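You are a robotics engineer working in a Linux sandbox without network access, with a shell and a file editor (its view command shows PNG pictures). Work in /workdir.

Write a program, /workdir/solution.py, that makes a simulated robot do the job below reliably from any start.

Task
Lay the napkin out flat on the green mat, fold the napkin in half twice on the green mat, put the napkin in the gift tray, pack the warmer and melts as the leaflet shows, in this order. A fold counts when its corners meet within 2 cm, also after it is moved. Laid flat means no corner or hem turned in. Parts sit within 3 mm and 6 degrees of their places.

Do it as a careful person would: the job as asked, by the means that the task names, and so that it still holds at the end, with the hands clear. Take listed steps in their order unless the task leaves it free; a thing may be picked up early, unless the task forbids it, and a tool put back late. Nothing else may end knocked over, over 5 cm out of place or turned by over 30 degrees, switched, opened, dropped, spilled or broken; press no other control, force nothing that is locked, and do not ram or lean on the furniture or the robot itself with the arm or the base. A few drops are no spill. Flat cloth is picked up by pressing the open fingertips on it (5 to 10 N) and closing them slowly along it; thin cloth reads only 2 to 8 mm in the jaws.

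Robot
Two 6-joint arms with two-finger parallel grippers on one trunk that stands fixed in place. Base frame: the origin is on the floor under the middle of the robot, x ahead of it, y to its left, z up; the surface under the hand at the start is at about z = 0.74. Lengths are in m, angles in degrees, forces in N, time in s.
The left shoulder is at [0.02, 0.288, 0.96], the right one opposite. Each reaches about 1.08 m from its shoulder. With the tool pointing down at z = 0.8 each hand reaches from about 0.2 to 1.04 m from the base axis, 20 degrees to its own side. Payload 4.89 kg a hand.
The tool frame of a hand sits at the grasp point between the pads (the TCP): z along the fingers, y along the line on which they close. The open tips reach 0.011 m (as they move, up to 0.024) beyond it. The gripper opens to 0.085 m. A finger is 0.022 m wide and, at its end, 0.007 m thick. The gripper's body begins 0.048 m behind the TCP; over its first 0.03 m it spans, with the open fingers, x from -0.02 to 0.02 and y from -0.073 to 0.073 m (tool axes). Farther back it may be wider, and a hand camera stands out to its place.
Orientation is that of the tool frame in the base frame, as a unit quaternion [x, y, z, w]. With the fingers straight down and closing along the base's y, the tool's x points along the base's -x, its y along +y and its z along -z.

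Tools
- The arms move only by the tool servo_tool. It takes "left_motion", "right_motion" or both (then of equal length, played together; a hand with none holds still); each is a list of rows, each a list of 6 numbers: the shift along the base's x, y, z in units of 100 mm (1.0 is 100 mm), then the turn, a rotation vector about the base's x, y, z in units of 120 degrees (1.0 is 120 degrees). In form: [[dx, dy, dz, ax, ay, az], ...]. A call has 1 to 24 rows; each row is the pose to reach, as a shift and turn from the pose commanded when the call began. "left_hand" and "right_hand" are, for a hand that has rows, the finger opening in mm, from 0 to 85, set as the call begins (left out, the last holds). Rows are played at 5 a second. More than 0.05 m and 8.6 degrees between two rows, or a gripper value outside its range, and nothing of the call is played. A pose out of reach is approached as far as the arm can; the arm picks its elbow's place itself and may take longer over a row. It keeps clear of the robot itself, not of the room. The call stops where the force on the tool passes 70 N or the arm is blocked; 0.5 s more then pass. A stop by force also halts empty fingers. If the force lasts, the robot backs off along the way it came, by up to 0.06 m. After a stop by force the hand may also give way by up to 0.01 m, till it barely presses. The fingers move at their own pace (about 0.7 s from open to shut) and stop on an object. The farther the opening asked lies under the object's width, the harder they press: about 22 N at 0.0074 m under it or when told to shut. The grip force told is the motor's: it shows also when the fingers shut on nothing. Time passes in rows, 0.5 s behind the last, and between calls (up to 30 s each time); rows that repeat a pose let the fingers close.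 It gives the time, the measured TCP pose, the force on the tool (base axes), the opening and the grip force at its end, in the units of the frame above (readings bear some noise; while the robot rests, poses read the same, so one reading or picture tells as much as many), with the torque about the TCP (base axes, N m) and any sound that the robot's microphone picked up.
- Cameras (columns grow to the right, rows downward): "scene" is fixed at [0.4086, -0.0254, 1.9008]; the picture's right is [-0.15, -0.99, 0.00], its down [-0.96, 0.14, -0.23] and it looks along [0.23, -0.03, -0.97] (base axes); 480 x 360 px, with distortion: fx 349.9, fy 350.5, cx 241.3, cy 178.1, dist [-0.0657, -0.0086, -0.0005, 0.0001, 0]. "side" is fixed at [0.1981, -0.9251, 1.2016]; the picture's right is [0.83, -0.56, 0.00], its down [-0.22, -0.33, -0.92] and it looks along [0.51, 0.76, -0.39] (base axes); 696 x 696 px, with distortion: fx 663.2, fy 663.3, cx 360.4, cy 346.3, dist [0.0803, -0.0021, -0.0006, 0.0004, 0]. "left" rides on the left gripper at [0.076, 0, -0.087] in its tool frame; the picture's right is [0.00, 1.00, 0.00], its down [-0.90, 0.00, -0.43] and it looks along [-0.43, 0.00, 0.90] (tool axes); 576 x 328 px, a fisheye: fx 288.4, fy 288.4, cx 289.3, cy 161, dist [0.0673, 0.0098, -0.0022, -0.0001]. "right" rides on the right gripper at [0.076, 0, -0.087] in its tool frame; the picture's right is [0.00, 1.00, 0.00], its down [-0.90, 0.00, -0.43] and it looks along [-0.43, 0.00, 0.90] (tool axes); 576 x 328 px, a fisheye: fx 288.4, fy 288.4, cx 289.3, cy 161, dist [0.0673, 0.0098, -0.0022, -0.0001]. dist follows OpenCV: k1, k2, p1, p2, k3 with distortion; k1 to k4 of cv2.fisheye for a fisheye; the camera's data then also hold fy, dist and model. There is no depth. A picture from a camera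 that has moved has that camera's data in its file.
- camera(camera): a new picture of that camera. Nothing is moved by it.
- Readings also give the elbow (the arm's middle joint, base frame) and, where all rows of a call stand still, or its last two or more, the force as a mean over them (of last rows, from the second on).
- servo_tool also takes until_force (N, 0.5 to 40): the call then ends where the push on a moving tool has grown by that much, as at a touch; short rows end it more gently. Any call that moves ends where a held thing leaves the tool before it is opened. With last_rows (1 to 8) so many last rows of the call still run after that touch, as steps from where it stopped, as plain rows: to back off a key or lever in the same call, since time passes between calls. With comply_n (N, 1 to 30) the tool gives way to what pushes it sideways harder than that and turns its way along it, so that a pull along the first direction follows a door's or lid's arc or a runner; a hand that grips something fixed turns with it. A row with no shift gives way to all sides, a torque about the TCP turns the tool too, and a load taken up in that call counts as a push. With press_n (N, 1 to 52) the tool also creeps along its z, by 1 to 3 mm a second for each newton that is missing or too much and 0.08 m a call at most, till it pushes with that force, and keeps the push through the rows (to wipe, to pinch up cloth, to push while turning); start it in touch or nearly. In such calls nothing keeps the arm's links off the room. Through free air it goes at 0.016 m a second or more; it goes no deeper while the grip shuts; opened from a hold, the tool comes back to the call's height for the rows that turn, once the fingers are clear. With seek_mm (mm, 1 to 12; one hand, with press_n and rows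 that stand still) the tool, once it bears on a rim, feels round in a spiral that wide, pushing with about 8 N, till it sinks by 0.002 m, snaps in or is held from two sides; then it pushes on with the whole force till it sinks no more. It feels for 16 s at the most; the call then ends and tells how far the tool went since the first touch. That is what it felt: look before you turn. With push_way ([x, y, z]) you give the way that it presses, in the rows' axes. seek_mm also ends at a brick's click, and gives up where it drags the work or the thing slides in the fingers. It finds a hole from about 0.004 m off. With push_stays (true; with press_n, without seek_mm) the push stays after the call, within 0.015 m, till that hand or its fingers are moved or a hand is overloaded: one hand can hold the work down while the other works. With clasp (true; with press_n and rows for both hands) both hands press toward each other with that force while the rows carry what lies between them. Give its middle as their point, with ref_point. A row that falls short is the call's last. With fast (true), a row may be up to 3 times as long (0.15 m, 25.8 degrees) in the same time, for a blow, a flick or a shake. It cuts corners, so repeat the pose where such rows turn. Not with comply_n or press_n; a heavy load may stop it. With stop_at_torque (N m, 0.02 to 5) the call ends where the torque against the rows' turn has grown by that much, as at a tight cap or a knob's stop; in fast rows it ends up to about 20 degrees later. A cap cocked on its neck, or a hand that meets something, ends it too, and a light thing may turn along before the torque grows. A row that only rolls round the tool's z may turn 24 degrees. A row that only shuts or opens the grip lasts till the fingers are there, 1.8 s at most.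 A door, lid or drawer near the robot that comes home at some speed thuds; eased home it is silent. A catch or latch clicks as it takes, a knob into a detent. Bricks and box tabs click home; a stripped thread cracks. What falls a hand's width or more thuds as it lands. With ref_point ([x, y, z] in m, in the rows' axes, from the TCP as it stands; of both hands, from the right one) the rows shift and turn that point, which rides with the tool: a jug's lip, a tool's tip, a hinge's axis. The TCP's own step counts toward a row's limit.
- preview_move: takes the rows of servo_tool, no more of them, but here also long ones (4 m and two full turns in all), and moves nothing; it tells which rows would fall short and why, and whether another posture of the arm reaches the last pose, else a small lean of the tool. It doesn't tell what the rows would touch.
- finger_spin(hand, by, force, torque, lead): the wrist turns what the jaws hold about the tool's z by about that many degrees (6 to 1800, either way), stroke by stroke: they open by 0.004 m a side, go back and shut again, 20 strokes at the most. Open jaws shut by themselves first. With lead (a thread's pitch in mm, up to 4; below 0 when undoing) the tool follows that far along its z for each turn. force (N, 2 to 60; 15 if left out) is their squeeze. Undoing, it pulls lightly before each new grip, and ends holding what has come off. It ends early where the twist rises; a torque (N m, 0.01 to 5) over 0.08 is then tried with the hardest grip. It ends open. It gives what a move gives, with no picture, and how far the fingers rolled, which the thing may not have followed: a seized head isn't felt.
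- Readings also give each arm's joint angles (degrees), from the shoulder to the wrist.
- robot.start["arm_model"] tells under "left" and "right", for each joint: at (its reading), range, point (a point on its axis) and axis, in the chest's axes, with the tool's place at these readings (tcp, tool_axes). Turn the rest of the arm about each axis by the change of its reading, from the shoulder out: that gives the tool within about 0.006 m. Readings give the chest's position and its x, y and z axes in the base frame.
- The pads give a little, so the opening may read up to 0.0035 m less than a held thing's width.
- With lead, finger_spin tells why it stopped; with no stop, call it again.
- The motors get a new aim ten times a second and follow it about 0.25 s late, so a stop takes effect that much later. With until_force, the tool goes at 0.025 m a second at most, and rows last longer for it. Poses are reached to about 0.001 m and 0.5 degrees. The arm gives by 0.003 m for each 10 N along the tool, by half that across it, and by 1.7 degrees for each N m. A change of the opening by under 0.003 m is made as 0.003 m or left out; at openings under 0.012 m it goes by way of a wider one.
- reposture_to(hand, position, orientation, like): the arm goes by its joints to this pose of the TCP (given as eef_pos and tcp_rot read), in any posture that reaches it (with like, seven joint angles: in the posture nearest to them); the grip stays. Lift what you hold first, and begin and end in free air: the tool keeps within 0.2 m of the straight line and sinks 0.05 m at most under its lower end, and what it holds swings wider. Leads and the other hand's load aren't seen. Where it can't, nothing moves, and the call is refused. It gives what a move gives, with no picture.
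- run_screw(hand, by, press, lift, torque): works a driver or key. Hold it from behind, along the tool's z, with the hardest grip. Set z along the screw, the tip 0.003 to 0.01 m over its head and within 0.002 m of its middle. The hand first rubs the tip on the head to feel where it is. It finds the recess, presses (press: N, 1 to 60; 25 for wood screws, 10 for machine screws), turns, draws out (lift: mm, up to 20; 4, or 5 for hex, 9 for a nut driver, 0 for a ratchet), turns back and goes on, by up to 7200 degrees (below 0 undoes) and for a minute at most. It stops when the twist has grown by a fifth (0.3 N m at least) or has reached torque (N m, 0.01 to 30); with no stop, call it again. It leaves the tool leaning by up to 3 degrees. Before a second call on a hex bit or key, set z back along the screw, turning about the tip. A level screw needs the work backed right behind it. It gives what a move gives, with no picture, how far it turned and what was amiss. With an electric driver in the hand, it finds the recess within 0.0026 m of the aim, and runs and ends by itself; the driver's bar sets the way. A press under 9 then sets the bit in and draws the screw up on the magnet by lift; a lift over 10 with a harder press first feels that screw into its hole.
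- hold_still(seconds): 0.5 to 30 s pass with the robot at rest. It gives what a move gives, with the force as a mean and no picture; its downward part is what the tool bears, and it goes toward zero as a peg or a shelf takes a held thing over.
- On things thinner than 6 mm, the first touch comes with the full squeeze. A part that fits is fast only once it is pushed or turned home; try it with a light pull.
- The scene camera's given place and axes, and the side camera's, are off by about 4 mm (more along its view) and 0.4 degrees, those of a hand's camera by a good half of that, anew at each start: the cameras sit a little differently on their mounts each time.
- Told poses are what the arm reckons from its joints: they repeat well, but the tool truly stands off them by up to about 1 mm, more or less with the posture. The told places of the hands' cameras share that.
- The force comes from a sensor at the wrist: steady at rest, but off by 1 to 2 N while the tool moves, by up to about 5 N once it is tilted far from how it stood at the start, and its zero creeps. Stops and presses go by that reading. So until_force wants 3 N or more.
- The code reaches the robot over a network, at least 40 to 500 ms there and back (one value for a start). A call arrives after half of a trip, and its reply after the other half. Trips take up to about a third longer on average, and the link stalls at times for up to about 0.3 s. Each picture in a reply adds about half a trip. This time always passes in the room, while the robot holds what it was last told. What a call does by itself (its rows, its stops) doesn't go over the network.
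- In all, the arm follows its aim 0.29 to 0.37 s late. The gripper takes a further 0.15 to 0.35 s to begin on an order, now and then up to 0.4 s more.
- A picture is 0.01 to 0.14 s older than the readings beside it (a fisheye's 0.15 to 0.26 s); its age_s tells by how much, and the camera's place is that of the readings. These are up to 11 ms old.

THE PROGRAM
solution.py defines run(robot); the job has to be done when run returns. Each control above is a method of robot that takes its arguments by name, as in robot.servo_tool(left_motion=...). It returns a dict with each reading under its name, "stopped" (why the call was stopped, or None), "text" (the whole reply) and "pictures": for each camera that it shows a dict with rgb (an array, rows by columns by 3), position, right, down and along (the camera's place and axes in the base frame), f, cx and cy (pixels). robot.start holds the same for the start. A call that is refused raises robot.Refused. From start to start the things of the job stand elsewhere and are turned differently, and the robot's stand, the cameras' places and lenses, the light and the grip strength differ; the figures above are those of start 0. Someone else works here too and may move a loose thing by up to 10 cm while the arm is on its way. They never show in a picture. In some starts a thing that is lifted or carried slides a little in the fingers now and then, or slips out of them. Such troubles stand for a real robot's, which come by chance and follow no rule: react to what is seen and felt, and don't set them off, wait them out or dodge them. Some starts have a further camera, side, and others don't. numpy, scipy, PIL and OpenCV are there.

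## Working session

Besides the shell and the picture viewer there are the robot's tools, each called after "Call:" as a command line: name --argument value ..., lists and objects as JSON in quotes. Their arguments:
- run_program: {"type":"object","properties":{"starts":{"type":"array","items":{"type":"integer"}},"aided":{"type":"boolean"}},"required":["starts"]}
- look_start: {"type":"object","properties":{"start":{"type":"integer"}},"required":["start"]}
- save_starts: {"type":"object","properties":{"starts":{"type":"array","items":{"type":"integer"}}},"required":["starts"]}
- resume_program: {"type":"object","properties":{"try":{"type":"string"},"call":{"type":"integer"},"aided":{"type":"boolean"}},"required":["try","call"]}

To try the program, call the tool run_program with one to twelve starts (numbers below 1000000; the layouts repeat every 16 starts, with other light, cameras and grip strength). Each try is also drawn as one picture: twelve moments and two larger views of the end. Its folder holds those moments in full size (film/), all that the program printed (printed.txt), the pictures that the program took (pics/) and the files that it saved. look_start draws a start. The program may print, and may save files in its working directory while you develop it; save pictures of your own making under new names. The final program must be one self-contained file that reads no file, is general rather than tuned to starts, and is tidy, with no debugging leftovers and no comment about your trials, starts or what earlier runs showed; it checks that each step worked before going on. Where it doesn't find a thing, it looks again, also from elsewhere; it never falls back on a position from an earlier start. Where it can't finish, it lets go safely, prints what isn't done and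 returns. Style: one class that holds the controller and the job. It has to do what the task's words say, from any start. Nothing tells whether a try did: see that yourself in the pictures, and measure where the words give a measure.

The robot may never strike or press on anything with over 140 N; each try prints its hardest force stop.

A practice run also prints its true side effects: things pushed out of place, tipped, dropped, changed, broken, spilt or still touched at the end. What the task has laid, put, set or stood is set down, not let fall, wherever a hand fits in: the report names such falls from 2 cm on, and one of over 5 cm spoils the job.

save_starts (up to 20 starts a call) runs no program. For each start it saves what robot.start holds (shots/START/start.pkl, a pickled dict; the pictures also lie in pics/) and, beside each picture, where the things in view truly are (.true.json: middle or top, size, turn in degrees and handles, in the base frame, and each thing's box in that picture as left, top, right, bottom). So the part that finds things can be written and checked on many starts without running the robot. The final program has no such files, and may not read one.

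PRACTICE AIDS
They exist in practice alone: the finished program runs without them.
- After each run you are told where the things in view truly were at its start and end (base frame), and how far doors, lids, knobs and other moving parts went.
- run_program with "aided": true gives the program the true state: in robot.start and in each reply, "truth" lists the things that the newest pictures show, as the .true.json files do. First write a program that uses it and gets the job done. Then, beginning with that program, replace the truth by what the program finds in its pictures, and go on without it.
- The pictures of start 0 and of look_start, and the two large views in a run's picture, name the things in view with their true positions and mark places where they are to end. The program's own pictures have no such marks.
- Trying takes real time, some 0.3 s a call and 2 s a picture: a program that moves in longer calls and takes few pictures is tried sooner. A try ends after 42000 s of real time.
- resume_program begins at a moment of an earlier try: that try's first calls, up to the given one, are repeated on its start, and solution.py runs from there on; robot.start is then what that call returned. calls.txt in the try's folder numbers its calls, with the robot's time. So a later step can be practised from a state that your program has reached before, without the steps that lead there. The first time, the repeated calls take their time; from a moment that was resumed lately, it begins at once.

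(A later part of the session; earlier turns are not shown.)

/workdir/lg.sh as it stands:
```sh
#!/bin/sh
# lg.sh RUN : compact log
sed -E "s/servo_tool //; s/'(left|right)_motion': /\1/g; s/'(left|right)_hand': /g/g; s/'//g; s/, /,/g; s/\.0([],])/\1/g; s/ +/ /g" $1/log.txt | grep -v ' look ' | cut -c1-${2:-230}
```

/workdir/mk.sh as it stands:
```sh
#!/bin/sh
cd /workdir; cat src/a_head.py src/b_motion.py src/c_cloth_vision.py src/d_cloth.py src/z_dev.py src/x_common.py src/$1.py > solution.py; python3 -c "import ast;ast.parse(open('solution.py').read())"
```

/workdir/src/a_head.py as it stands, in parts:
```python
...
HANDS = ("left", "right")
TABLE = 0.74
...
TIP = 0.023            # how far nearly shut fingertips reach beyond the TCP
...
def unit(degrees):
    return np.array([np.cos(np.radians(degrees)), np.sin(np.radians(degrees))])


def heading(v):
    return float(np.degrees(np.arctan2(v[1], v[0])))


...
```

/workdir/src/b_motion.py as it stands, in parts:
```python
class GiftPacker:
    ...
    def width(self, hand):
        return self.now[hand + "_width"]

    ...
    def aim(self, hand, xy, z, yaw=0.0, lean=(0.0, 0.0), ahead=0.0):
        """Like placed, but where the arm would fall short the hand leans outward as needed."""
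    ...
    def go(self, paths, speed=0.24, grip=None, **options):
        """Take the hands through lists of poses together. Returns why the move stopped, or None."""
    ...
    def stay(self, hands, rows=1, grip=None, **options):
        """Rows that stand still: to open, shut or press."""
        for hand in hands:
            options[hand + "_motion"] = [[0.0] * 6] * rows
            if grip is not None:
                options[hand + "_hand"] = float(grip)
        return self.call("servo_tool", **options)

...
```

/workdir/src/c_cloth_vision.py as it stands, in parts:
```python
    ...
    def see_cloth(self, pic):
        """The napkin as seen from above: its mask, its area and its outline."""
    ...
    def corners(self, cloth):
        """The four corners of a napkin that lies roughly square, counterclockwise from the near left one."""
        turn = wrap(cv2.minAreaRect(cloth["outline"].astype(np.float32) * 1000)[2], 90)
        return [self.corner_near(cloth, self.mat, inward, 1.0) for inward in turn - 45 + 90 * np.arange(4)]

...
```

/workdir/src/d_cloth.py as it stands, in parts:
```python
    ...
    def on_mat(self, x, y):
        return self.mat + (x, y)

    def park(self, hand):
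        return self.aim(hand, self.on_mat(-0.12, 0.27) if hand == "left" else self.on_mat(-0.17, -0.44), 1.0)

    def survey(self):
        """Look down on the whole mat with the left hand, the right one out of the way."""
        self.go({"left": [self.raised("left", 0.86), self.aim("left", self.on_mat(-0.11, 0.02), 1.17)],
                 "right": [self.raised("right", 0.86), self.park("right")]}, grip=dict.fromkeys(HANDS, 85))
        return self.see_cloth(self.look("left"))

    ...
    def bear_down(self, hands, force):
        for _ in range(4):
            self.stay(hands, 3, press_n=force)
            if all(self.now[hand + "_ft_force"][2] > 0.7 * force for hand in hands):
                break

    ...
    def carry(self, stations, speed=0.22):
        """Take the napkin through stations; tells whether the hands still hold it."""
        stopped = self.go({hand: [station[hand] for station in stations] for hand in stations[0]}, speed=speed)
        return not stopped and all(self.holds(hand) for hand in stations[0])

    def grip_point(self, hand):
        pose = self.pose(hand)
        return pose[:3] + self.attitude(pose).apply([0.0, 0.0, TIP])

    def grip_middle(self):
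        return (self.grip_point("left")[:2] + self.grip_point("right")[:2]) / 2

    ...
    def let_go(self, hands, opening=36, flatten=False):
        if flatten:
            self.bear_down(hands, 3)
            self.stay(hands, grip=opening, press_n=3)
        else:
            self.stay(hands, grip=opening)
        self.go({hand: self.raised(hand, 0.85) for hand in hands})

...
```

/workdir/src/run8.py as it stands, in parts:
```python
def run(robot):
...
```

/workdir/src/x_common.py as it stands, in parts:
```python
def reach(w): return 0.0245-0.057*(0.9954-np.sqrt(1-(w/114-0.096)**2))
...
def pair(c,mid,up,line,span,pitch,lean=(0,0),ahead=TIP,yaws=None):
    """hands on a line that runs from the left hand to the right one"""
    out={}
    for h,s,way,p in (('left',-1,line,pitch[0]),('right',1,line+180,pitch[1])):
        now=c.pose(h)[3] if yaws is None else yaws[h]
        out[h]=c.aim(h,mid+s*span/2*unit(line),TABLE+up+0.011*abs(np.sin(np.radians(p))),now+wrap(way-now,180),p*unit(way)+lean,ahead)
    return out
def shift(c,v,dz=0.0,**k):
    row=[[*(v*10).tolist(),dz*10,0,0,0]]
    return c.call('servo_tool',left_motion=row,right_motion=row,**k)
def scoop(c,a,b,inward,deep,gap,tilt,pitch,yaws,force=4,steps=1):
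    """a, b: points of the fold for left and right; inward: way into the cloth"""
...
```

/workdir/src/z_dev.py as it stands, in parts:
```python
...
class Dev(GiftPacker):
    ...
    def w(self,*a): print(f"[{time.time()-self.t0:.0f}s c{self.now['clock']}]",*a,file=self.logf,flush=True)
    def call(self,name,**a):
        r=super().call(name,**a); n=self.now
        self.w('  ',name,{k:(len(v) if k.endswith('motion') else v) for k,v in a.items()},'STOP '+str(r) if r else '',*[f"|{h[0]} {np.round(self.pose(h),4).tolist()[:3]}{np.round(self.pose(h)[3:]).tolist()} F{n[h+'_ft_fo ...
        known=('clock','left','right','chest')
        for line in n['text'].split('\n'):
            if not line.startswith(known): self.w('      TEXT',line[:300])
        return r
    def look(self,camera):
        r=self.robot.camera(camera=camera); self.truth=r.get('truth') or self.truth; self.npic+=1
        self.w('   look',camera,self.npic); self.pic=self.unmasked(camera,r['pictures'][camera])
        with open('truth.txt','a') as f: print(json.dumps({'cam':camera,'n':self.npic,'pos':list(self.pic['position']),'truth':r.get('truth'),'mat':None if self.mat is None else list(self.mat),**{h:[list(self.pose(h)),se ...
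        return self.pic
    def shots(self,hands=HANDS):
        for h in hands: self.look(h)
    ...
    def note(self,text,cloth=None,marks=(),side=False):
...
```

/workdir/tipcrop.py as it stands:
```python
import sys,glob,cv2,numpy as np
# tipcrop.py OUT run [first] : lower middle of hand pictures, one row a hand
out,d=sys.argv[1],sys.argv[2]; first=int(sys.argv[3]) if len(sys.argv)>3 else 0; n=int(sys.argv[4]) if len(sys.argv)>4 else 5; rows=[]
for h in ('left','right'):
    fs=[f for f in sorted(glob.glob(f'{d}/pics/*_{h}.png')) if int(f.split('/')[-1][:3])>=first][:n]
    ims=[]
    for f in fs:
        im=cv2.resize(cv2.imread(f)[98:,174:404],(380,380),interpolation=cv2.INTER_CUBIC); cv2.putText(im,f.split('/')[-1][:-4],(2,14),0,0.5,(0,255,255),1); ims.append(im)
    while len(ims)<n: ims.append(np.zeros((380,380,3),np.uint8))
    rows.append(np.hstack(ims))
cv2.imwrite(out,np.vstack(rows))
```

```bash
cd /workdir && ./lg.sh runs/019_start8 200 | grep -E ' N[0-9]|K |tips|g0,|STOP|TEXT'; ls runs/019_start8/pics/*.png | xargs -n1 basename | tr '\n' ' '; cat > tip2.py <<'E'
import sys,subprocess,cv2,numpy as np
subprocess.run(['python3','tipcrop.py',*sys.argv[1:]])
im=cv2.imread(sys.argv[1]); h,w=im.shape[:2]
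cv2.imwrite(sys.argv[1],cv2.resize(np.vstack([im[:,:w//2],im[:,w//2:]]),None,fx=0.8,fy=0.8,interpolation=cv2.INTER_AREA))
E
python3 tip2.py v/a.png runs/019_start8 76 10; python3 - <<'E'
import cv2,glob,numpy as np
fs=sorted(glob.glob('/workdir/runs/019_start8/pics/*_side.png'))
ims=[cv2.resize(cv2.imread(f)[170:500,170:500],None,fx=1.6,fy=1.6,interpolation=cv2.INTER_CUBIC) for f in fs]
while len(ims)%3: ims.append(0*ims[0])
cv2.imwrite('/workdir/v/b.png',np.vstack([np.hstack(ims[i:i+3]) for i in range(0,len(ims),3)]))
E
```

```text
[2s c112.4] N1 fold1 area 0.0576 TRUE open 0.5 top 0.753 [[-188,52,4],[144,52,1],[142,59,1],[-188,56,5]]
[91s c124.1] {left1,right1,g0,g0,press_n: 5} |l [0.4888,0.1658,0.7648][-89,3,0] F[-1.8,0.2,9.2] w0.0034 g6.4 |r [0.4915,0.0464,0.7667][91,3,22] F[-2,-0.4,8] w0.0023 g33.3
[103s c124.1] N2 scooped TRUE open 0.46 top 0.766 [[-168,47,1],[140,55,1],[138,62,1],[-169,48,14]]
[134s c126.5] N3 lifted TRUE open 0.41 top 0.822 [[-130,50,56],[140,55,1],[137,63,1],[-136,49,70]]
[167s c129.8] N4 hang TRUE open 0.41 top 0.822 [[-130,50,56],[140,55,1],[137,63,1],[-136,49,70]]
[233s c135.6] N5 tail area 0.0180 TRUE open 0.27 top 0.847 [[-37,51,82],[-118,39,1],[-93,77,1],[-49,49,94]]
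[238s c135.6] N6 tail area 0.0207 TRUE open 0.27 top 0.847 [[-37,51,82],[-118,39,1],[-93,77,1],[-49,49,94]]
[238s c135.6] tips [[-95,75],[-107,-102]]
[277s c138.7] N7 down TRUE open 0.27 top 0.779 [[-71,73,14],[-119,38,1],[-94,77,1],[-83,72,26]]
[307s c142.4] N8 released TRUE open 0.27 top 0.765 [[-83,74,2],[-119,38,1],[-94,77,1],[-91,77,4]]
[318s c146.8] N9 fold2 area 0.0316 TRUE open 0.27 top 0.765 [[-83,74,2],[-119,38,1],[-94,77,1],[-91,77,4]]
[318s c146.8] K [[-95,77],[-113,-103],[50,-102],[62,66]]
[374s c155.9] {left1,right1,g0,g0,press_n: 4} |l [0.685,0.2004,0.7665][-94,-6,-8] F[0.2,-1.4,3.8] w0.0091 g33.7 |r [0.675,0.0639,0.7669][86,-4,8] F[-0.9,-0.2,5.6] w0.0027 g33.3
[384s c155.9] N10 scooped TRUE open 0.25 top 0.765 [[-84,81,3],[-123,41,1],[-98,80,1],[-89,82,5]]
[431s c159.1] N11 hang TRUE open 0.07 top 0.958 [[-58,53,66],[-62,18,31],[-57,68,49],[-65,63,69]]
[451s c160.5] N12 taut 1.6 0.1334 TRUE open 0.07 top 0.96 [[-61,53,68],[-65,17,33],[-59,67,51],[-69,64,71]]
[560s c167.7] N13 in TRUE open 0.25 top 0.795 [[-179,-282,20],[-212,-315,19],[-194,-269,19],[-179,-272,25]]
[601s c174.7] N14 end TRUE open 0.28 top 0.781 [[-179,-282,20],[-212,-315,19],[-194,-269,19],[-178,-272,24]]
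075_left.png 081_left.png 082_right.png 085_left.png 086_right.png 088_left.png 089_right.png 094_left.png 095_right.png 097_left.png 098_right.png 102_left.png 103_right.png 105_left.png 110_left.png 111_right.png 113_left.png 114_right.png 117_side.png 119_side.png 123_side.png 127_right.png 128_side.png 
```

View /workdir/v/a.png

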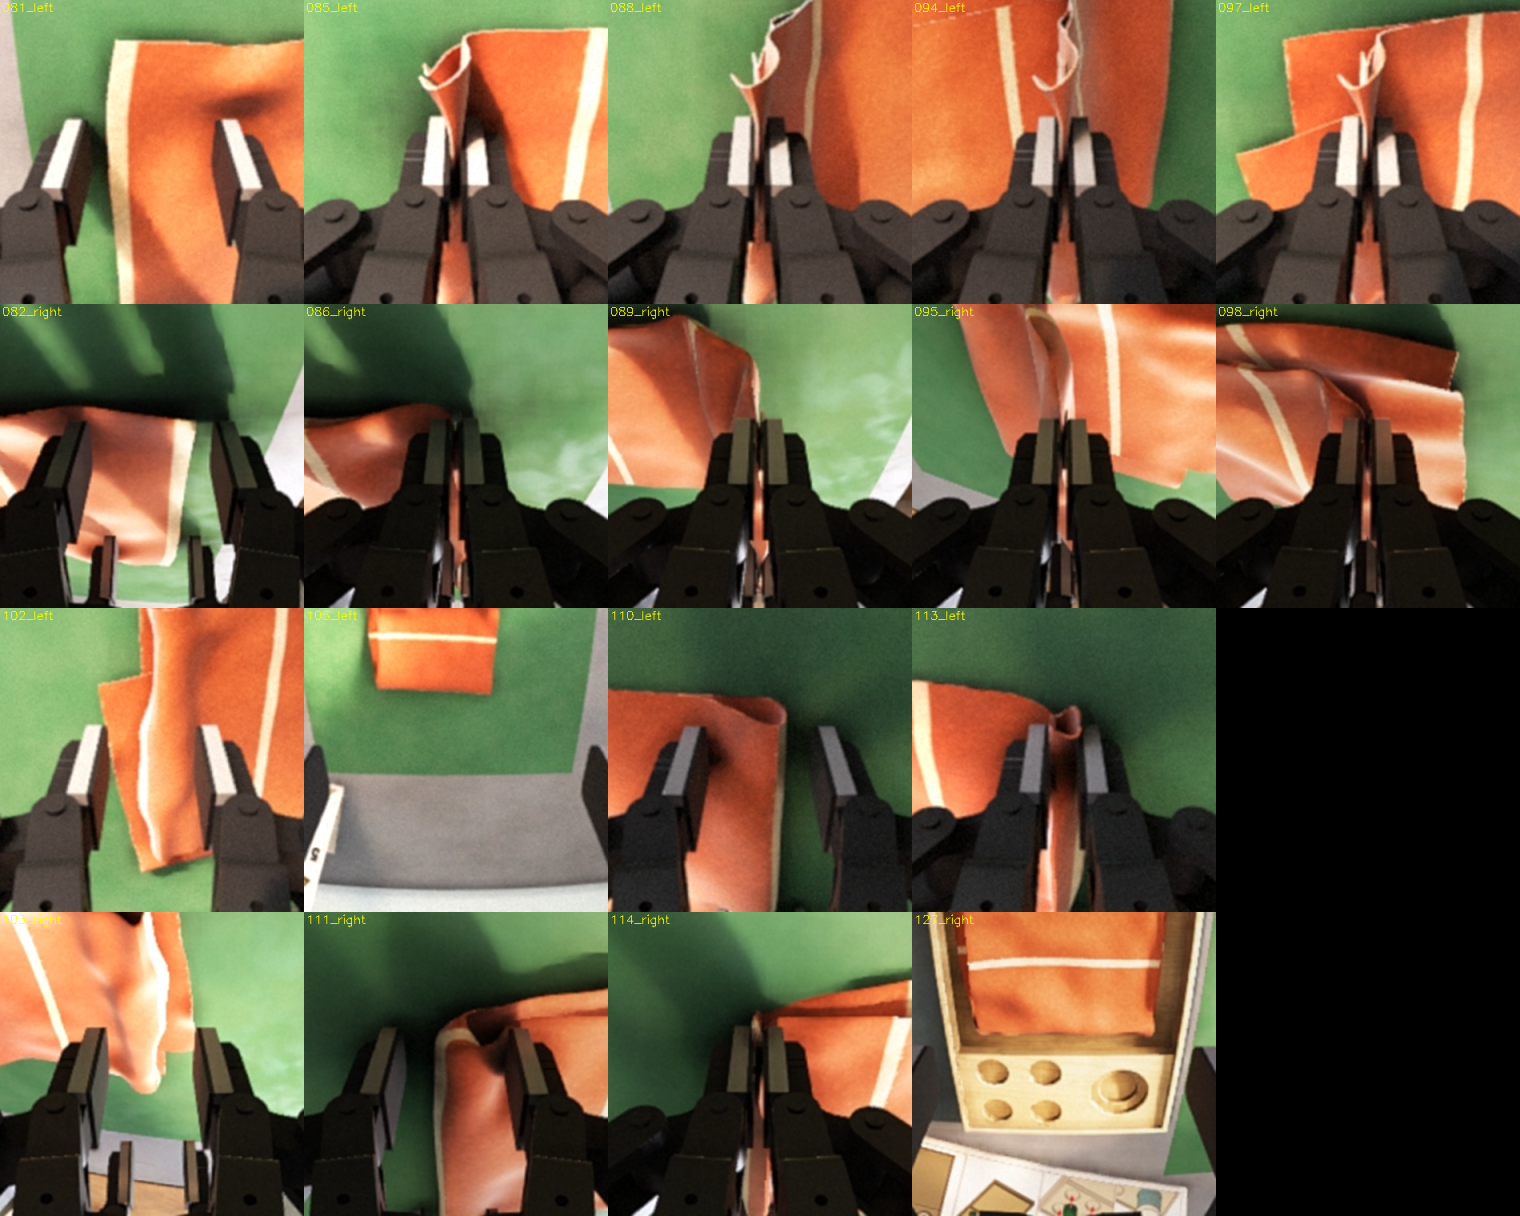

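View /workdir/v/b.png

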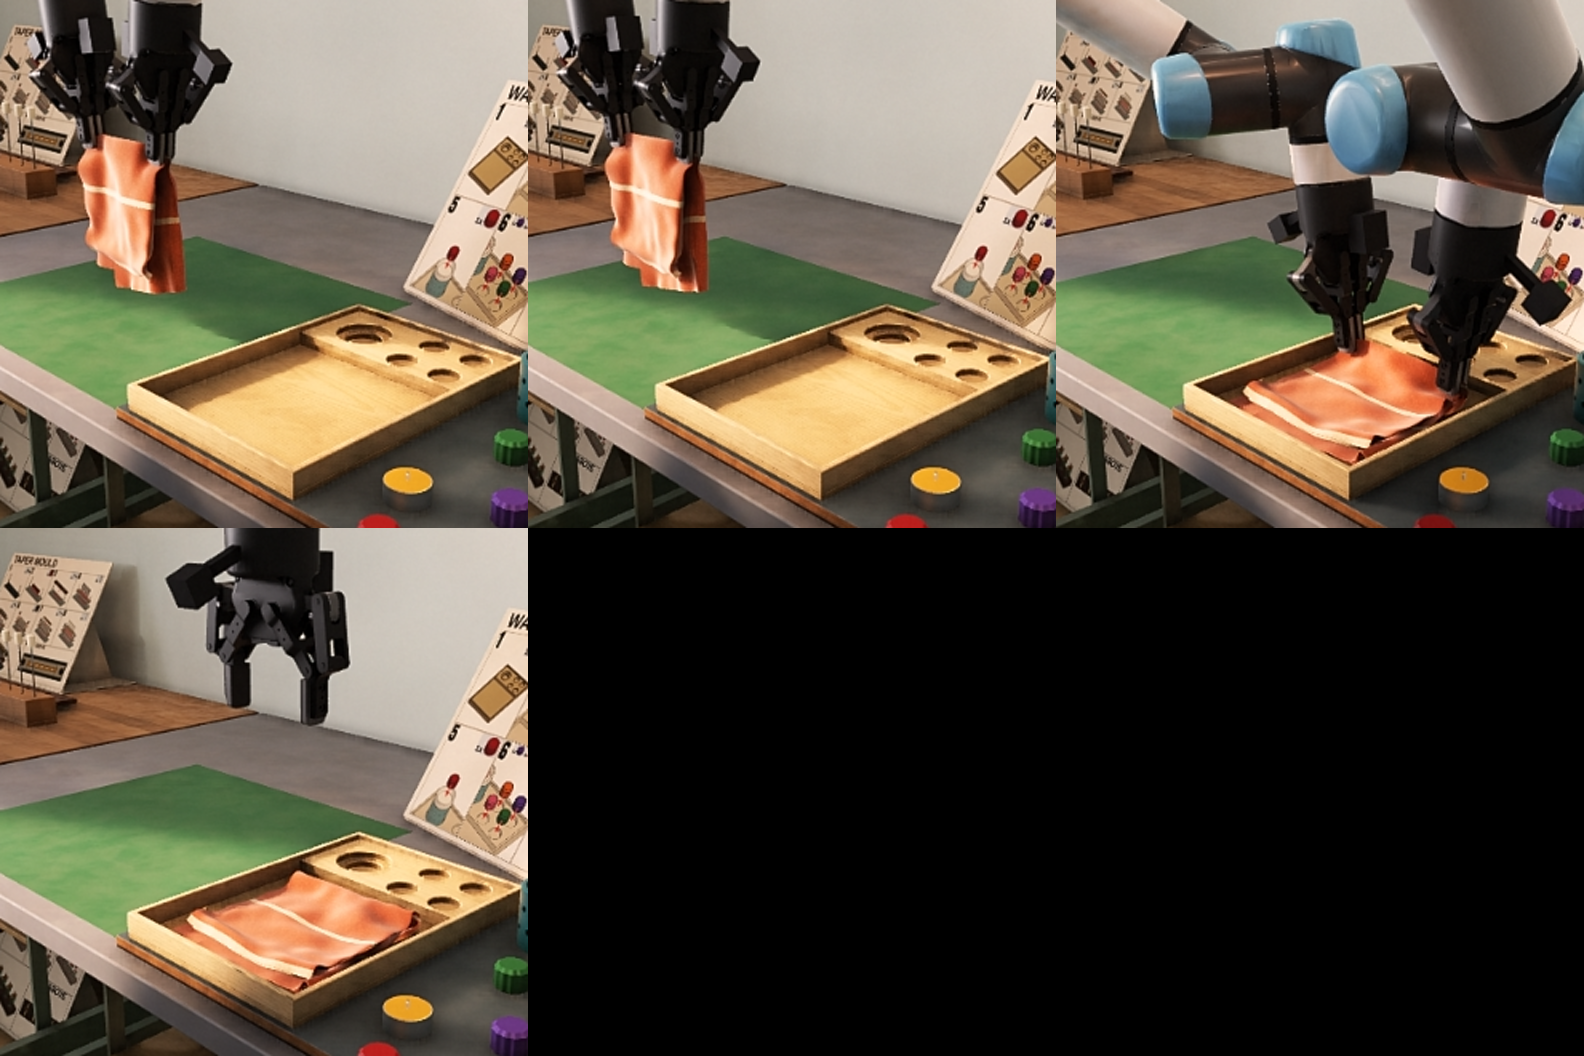

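```bash
cd /workdir
cat > src/run9.py <<'E'
def run(robot):
    c=Dev(robot)
    c.mat=np.array([0.648,0.148]); Y={'left':-90,'right':90}; P=(0,16); DEEP=0.034
    cloth=c.see_cloth(c.look('left')); c.note('fold1',cloth); K=np.array([k['tip'] for k in c.corners(cloth)])
    u=unit(heading(K[1]-K[0]))
    scoop(c,K[0]+0.019*u,K[1]-0.018*u,heading(u)+90,DEEP,0.008,3,P,Y,5)
    F,span,line=c.grip_middle(),c.span(),heading(u); inset=(c.grip_point('left')[:2]-K[0])@u
    at=lambda x,up,lean=0: pair(c,F+(x,0),up,line,span,P,(lean,0))
    c.carry([at(0.01,0.025),at(0.04,0.06)],0.12); c.shots(); c.note('lifted')
    if min(c.width(h) for h in HANDS)<0.0005: return
    c.carry([at(0.09,0.1),at(0.15,0.11),at(0.22,0.075,-15)],0.14)
    tips={}
    for h,way in (('left',45),('right',-45)):
        cl=c.see_cloth(c.look(h)); o=cl['outline']; tips[h]=o[np.argmax(o@unit(way))]; c.note('tail',cl,[tips[h]])
    c.w('tips',[np.round((t-c.mat)*1000).tolist() for t in tips.values()])
    line=heading(tips['right']-tips['left']); G=tips['left']+(inset+span/2+0.001)*unit(line)-0.022*unit(line+90)
    to=lambda x,up,lean: pair(c,G+(x,0),up,line,span,P,(lean,0))
    c.carry([to(-0.015,0.035,-20),to(0,0.011,-20)],0.1); c.shots(); c.note('down')
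    c.stay(HANDS,grip=24); c.shots(); c.note('opened')
    c.carry([to(0.015,0.013,-10),to(0.036,0.013,0),to(0.04,0.06,0)],0.08); c.shots(); c.note('released')
    cloth=c.survey(); c.note('fold2',cloth); K=c.corners(cloth); tip=K[3]['tip']; way=K[3]['inward']-360*(K[3]['inward']>0)
    c.w('K',np.round((tip-c.mat)*1000).tolist(),way)
    spot=tip+0.02*unit(way); L=['left']
    P=lambda xy,up,yaw=way,lean=0: {'left':c.aim('left',xy,TABLE+up,yaw,lean*unit(yaw+180),TIP)}
    c.go(P(spot,0.06),grip={'left':76}); c.go(P(spot,-0.003),0.15); c.bear_down(L,4); c.shots(L)
    for a,b in ((76,56),(56,34),(34,0)):
        c.call('servo_tool',left_motion=[[0,0,10*(reach(b)-reach(a))*0.8,0,0,0]],left_hand=float(b),press_n=4); c.shots(L); c.note(f'nose {b}')
    c.carry([P(spot+0.01*unit(way),0.025),P(spot+0.04*unit(way),0.07)],0.12); c.shots(L); c.note('lifted',side=True)
    bay=c.on_mat(-0.113,-0.355); d=unit(45)
    c.carry([P(spot+0.1*unit(way),0.19,way,20),P(spot+0.12*unit(way),0.27,-135,30),P(bay-0.1*d,0.27,-135,30)],0.16); c.note('hang',side=True)
    c.carry([P(bay-0.1*d,0.225,-135,30),P(bay-0.02*d,0.18,-135,25),P(bay+0.05*d,0.1,-135,10)],0.12); c.note('half',side=True)
    c.carry([P(bay+0.098*d,0.028,-135,0)],0.12); c.note('in',side=True)
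    c.let_go(L,50); c.shots(L)
    c.go({'left':c.park('left'),'right':c.aim('right',c.on_mat(-0.18,-0.355),0.98)},grip={'right':85}); c.look('right'); c.note('end',side=True)
E
./mk.sh run9; cat > sides.py <<'E'
import cv2,glob,numpy as np,sys
fs=sorted(glob.glob(sys.argv[2]+'/pics/*_side.png'))
ims=[cv2.resize(cv2.imread(f)[200:500,170:470],None,fx=1.6,fy=1.6,interpolation=cv2.INTER_CUBIC) for f in fs]
while len(ims)%3: ims.append(0*ims[0])
cv2.imwrite(sys.argv[1],np.vstack([np.hstack(ims[i:i+3]) for i in range(0,len(ims),3)]))
E
```

```text
(no output)
```

Call:
resume_program --try "011_start8" --call 55 --aided true

```text
start 8: the program ran to its end; ended at 185 s after 53 calls; force stops 0; side effects: none; picture: runs/020_start8/film.png
truly, at the start (base frame, m): napkin middle [0.666, 0.094, 0.764], its own corners [[0.575, 0.089, 0.742], [0.624, -0.003, 0.741], [0.619, 0.026, 0.744], [0.714, 0.221, 0.754]], 21% lying open; green mat top [0.648, 0.148, 0.74], turned -90.0 degrees; gift tray top [0.535, -0.207, 0.758], turned -90.0 degrees; beeswax tealight middle [0.488, -0.377, 0.764], turned -90.0 degrees; melt warmer middle [0.691, -0.377, 0.781], turned -73.0 degrees; warmer dish middle [0.72, -0.478, 0.762], turned 21.0 degrees; pink wax melt middle [0.574, -0.464, 0.762], turned 95.0 degrees; green wax melt middle [0.602, -0.396, 0.762], turned -163.0 degrees; orange wax melt middle [0.509, -0.512, 0.762], turned -90.0 degrees; purple wax melt middle [0.521, -0.449, 0.762], turned 180.0 degrees; red wax melt middle [0.423, -0.405, 0.762], turned 90.0 degrees; gift tray middle [0.582, -0.207, 0.765], turned -90.0 degrees; gift board middle [0.586, -0.322, 0.746], turned -90.0 degrees; gift leaflet middle [0.929, -0.262, 0.873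], turned -107.0 degrees
truly, at the end (base frame, m): napkin middle [0.556, -0.149, 0.776], its own corners [[0.644, -0.121, 0.773], [0.612, -0.131, 0.759], [0.617, -0.125, 0.759], [0.619, -0.125, 0.76]], 14% lying open; green mat top [0.648, 0.148, 0.74], turned -90.0 degrees; gift tray top [0.534, -0.207, 0.758], turned -90.0 degrees; beeswax tealight middle [0.488, -0.377, 0.764], turned -90.0 degrees; melt warmer middle [0.691, -0.377, 0.781], turned -73.0 degrees; warmer dish middle [0.72, -0.478, 0.762], turned 21.0 degrees; pink wax melt middle [0.574, -0.464, 0.762], turned 95.0 degrees; green wax melt middle [0.602, -0.396, 0.762], turned -163.0 degrees; orange wax melt middle [0.508, -0.512, 0.762], turned -90.0 degrees; purple wax melt middle [0.521, -0.449, 0.762], turned 180.0 degrees; red wax melt middle [0.423, -0.405, 0.762], turned 90.0 degrees; gift tray middle [0.582, -0.207, 0.765], turned -90.0 degrees; gift board middle [0.586, -0.322, 0.746], turned -90.0 degrees
```

```bash
cd /workdir && ./lg.sh runs/020_start8 200 | grep -E ' N[0-9]|K |tips|g0,|g56|g34|STOP|TEXT'; python3 - <<'E'
import cv2,glob,numpy as np
fs=sorted(glob.glob('/workdir/runs/020_start8/pics/*_left.png'))[1:]
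ims=[]
for f in fs:
    im=cv2.resize(cv2.imread(f)[68:,158:418],(380,380),interpolation=cv2.INTER_CUBIC); cv2.putText(im,f.split('/')[-1][:-4],(2,14),0,0.5,(0,255,255),1); ims.append(im)
while len(ims)%5: ims.append(0*ims[0])
cv2.imwrite('/workdir/v/a.png',np.vstack([np.hstack(ims[i:i+5]) for i in range(0,len(ims),5)]))
E
python3 sides.py v/b.png runs/020_start8
```

```text
[2s c112.4] N1 fold1 area 0.0576 TRUE open 0.5 top 0.753 [[-188,52,4],[144,52,1],[142,59,1],[-188,56,5]]
[80s c123.6] {left1,right1,g0,g0,press_n: 5} |l [0.4888,0.1816,0.7652][-89,3,0] F[0.6,-0.3,7.5] w0.0061 g10.6 |r [0.4915,0.0484,0.7666][91,3,16] F[-0.8,0.5,5.8] w0.0027 g29.0
[94s c123.6] N2 scooped TRUE open 0.46 top 0.758 [[-160,53,2],[145,52,1],[143,59,1],[-161,54,5]]
[132s c126.3] N3 lifted TRUE open 0.41 top 0.812 [[-120,52,57],[145,52,1],[143,59,1],[-121,53,58]]
[175s c129.7] N4 tail area 0.0116 TRUE open 0.26 top 0.829 [[62,53,75],[145,52,1],[143,59,1],[61,54,76]]
[182s c129.7] N5 tail area 0.0152 TRUE open 0.26 top 0.829 [[62,53,75],[145,52,1],[143,59,1],[61,54,76]]
[182s c129.7] tips [[140,59],[145,-105]]
[242s c133.2] N6 down TRUE open 0.24 top 0.767 [[118,57,13],[147,51,1],[145,57,4],[119,56,15]]
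[271s c135.4] N7 opened TRUE open 0.24 top 0.768 [[123,60,27],[146,52,1],[145,59,1],[123,60,28]]
[294s c138.5] N8 released TRUE open 0.25 top 0.759 [[139,64,16],[147,52,1],[145,59,1],[140,64,15]]
[304s c143] N9 fold2 area 0.0279 TRUE open 0.25 top 0.759 [[139,64,16],[147,52,1],[145,59,1],[140,64,15]]
[304s c143] K [142,57] -135.0
[357s c154.9] {left1,g56,press_n: 4} |l [0.7766,0.1913,0.7607][-135,-0,-0] F[-0.7,0.1,7] w0.0559 g2.4
[360s c154.9] N10 nose 56 TRUE open 0.24 top 0.761 [[141,67,15],[144,54,1],[143,60,1],[145,65,13]]
[371s c157.1] {left1,g34,press_n: 4} |l [0.7764,0.1914,0.7639][-135,-0,-0] F[-0.1,-0.1,5.7] w0.0346 g1.3
[374s c157.1] N11 nose 34 TRUE open 0.24 top 0.773 [[142,67,29],[143,57,1],[141,61,2],[140,64,7]]
[426s c163.3] {left1,g0,press_n: 4} |l [0.7763,0.1915,0.7651][-135,-0,-1] F[0.4,-0.3,4] w0.0053 g5.2
[430s c163.3] N12 nose 0 TRUE open 0.21 top 0.779 [[153,54,34],[139,54,1],[141,56,6],[138,54,14]]
[469s c165.6] N13 lifted TRUE open 0.18 top 0.842 [[123,25,100],[109,26,67],[111,28,72],[108,25,80]]
[524s c170.4] N14 hang TRUE open 0.11 top 1.051 [[-73,-262,311],[-75,-249,277],[-75,-249,283],[-81,-254,288]]
[541s c171.8] N15 half TRUE open 0.11 top 1.051 [[-73,-262,311],[-75,-249,277],[-75,-249,283],[-80,-254,288]]
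[599s c175.6] N16 in TRUE open 0.13 top 0.81 [[-19,-276,61],[-34,-275,26],[-32,-273,31],[-35,-275,39]]
[686s c184.1] N17 end TRUE open 0.14 top 0.809 [[-4,-269,33],[-36,-279,19],[-31,-273,19],[-29,-273,20]]
```

View /workdir/v/a.png

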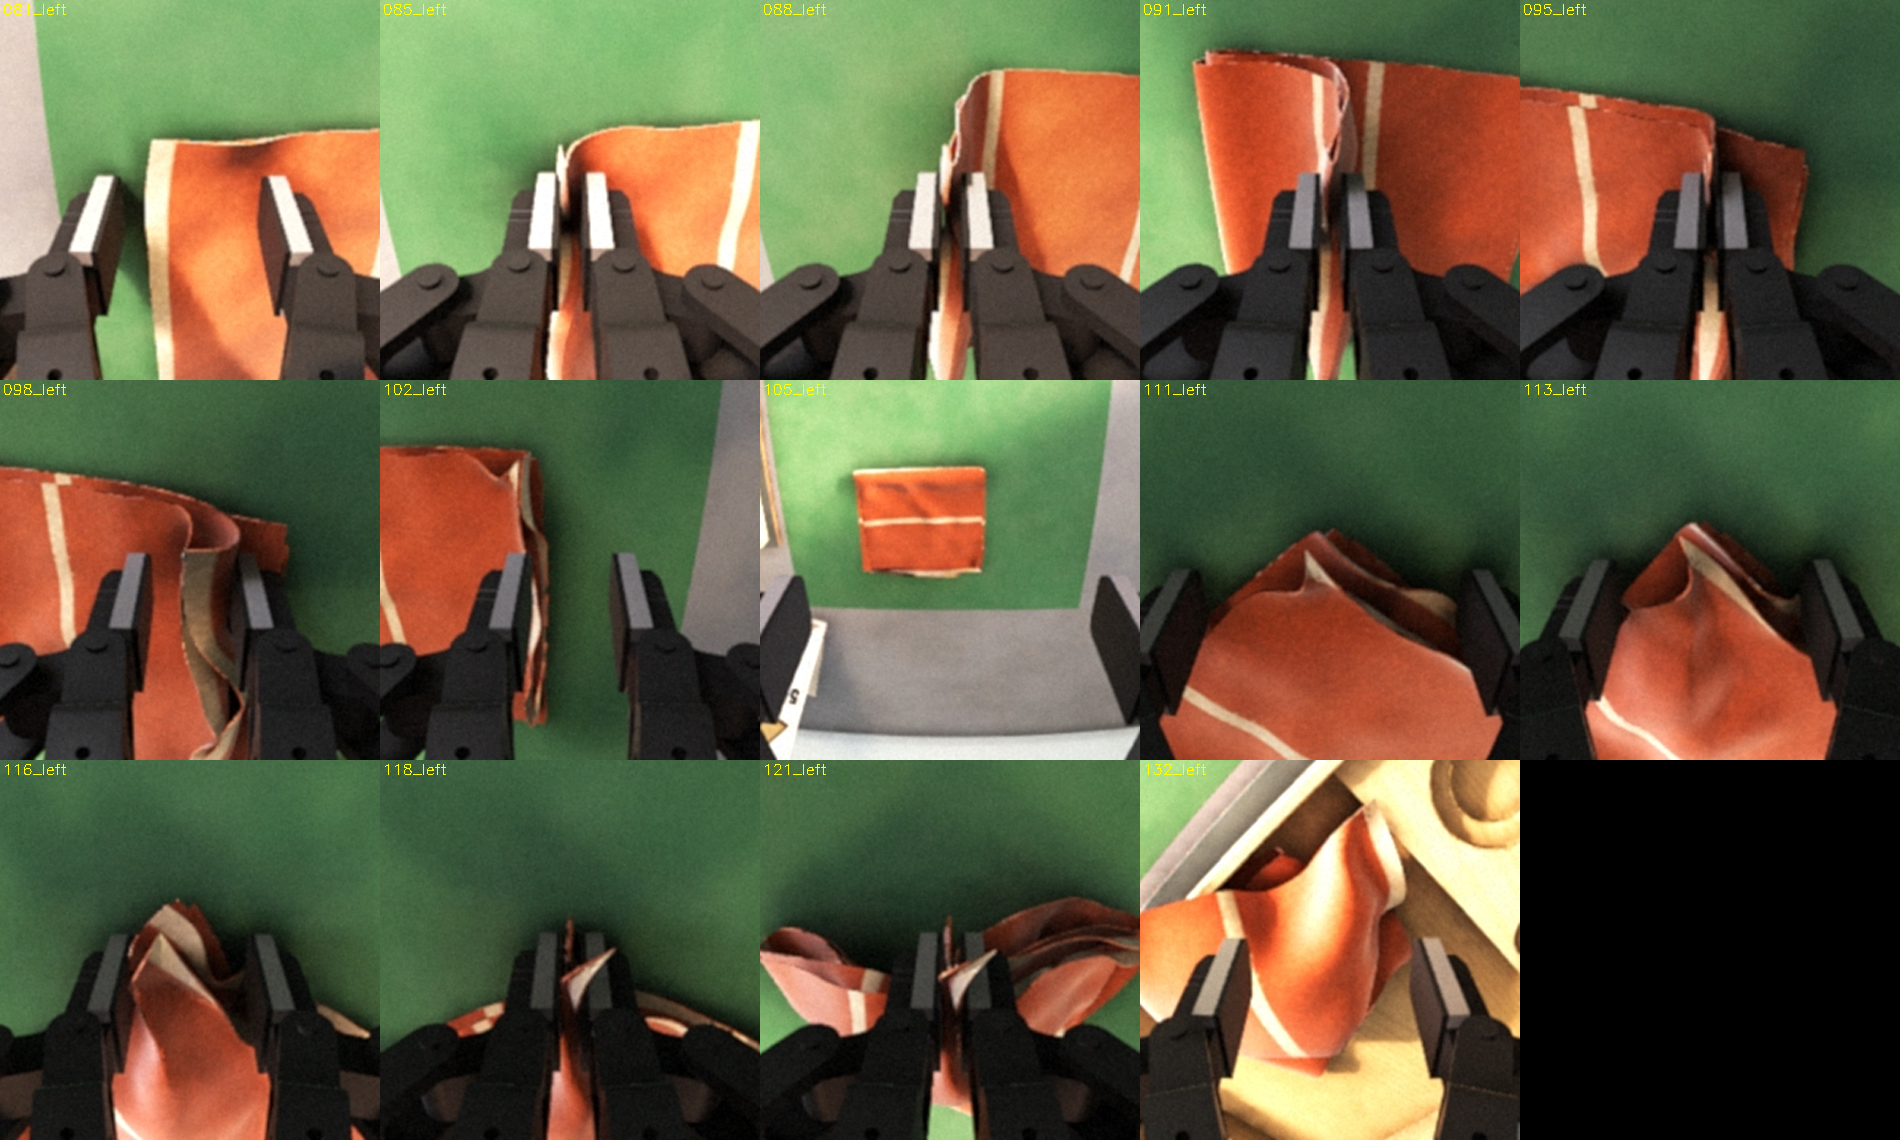

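View /workdir/v/b.png

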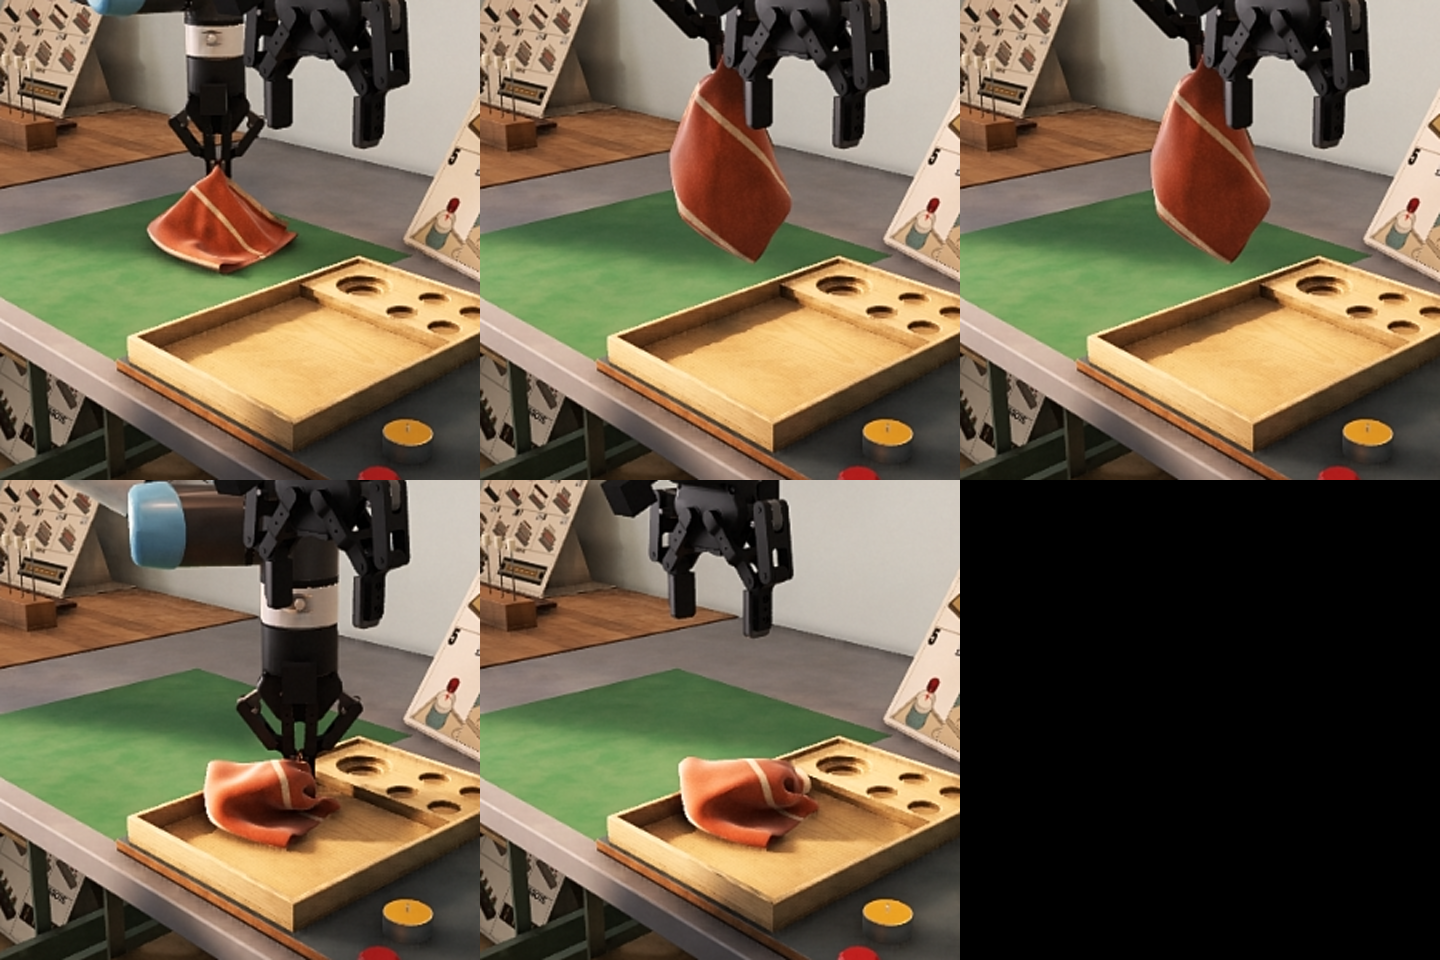

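```bash
cd /workdir
for r in 017 018 019 020; do echo $r; ./lg.sh runs/${r}_start8 200 | grep -B1 -E 'g0,g0' | cut -c1-200; done; grep -h -m3 'torque' runs/020_start8/printed.txt | head; sed -n 1,12p runs/020_start8/calls.txt | cut -c1-200
```

```text
017
[58s c120.8] {press_n: 5,left3,right3} |l [0.4628,0.1838,0.7644][-89,3,-0] F[-0.3,0.2,6.1] w0.0293 g0.3 |r [0.4656,0.0471,0.7666][91,3,16] F[-0.8,-2,4] w0.0289 g0.2
[88s c123.2] {left1,right1,g0,g0,press_n: 5} |l [0.4759,0.1829,0.7689][-89,3,0] F[-1.5,-1.7,14] w0.0027 g33.9 |r [0.4773,0.0481,0.766][91,3,16] F[-1.3,0.6,3.3] w0.0015 g34.2
--
[293s c148.2] {press_n: 5,left3,right3} |l [0.8023,0.1876,0.763][-93,-4,0] F[0,0.1,5.3] w0.0448 g0.8 |r [0.795,0.0561,0.7652][87,-3,16] F[-0.8,-2,5.4] w0.0445 g0.9
[327s c150.8] {left1,right1,g0,g0,press_n: 5} |l [0.782,0.1882,0.7657][-93,-4,0] F[0.1,-1,9] w0.003 g33.5 |r [0.7751,0.0577,0.7667][87,-3,16] F[0.9,0.4,7.5] w0.0023 g34.1
018
[47s c122.3] {press_n: 5,left3,right3} |l [0.4689,0.1839,0.7633][-89,3,0] F[-1,0.3,3.6] w0.0426 g0.1 |r [0.4727,0.0478,0.7651][91,2,16] F[-1.7,-0.9,4.6] w0.0429 g1.2
[76s c125.1] {left1,right1,g0,g0,press_n: 5} |l [0.4886,0.1836,0.7654][-89,3,0] F[-1.6,0,8.6] w0.0053 g13.4 |r [0.492,0.0485,0.7663][91,3,16] F[-1.5,-0.7,9.9] w0.0027 g4.5
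--
[323s c156.7] {press_n: 5,left3,right3} |l [0.5465,0.1717,0.7632][-87,4,0] F[-1,0.3,6.9] w0.0464 g0.9 |r [0.5542,0.0446,0.7653][93,3,16] F[-0.7,-0.4,4.7] w0.0464 g0.9
[375s c160.1] {left1,right1,g0,g0,press_n: 5} |l [0.5683,0.172,0.7661][-87,4,0] F[-1.2,-0.5,11] w0.0027 g22.9 |r [0.577,0.046,0.7668][93,3,16] F[-0.5,0,8.1] w0.0095 g32.5
019
[46s c120.8] {press_n: 5,left3,right3} |l [0.47,0.1658,0.7632][-89,3,0] F[-0.3,0.4,5.9] w0.0426 g0.6 |r [0.4723,0.0461,0.7657][91,3,22] F[-0.3,-2.8,4.6] w0.0429 g0.9
[91s c124.1] {left1,right1,g0,g0,press_n: 5} |l [0.4888,0.1658,0.7648][-89,3,0] F[-1.8,0.2,9.2] w0.0034 g6.4 |r [0.4915,0.0464,0.7667][91,3,22] F[-2,-0.4,8] w0.0023 g33.3
--
[346s c153.4] {press_n: 4,left3,right3} |l [0.7008,0.1996,0.7657][-94,-5,-8] F[-0.8,-0.7,3.6] w0.0361 g0.0 |r [0.6918,0.0623,0.7657][86,-4,8] F[-1.2,-1.2,3.1] w0.0361 g0.1
[374s c155.9] {left1,right1,g0,g0,press_n: 4} |l [0.685,0.2004,0.7665][-94,-6,-8] F[0.2,-1.4,3.8] w0.0091 g33.7 |r [0.675,0.0639,0.7669][86,-4,8] F[-0.9,-0.2,5.6] w0.0027 g33.3
020
[43s c121] {press_n: 5,left3,right3} |l [0.4695,0.1807,0.7634][-89,3,0] F[-0.4,-0.2,6] w0.0426 g1.3 |r [0.4719,0.0479,0.7653][91,3,16] F[0.2,-0.7,4.4] w0.0426 g0.7
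[80s c123.6] {left1,right1,g0,g0,press_n: 5} |l [0.4888,0.1816,0.7652][-89,3,0] F[0.6,-0.3,7.5] w0.0061 g10.6 |r [0.4915,0.0484,0.7666][91,3,16] F[-0.8,0.5,5.8] w0.0027 g29.0
1 1.7 s servo_tool
2 1.9 s camera
3 6.1 s servo_tool
4 6.4 s camera
5 8.3 s servo_tool
6 9.8 s servo_tool
7 11.8 s servo_tool
8 15.3 s servo_tool
9 19.1 s servo_tool
10 23.4 s servo_tool
11 25.9 s servo_tool
12 26.1 s camera
```

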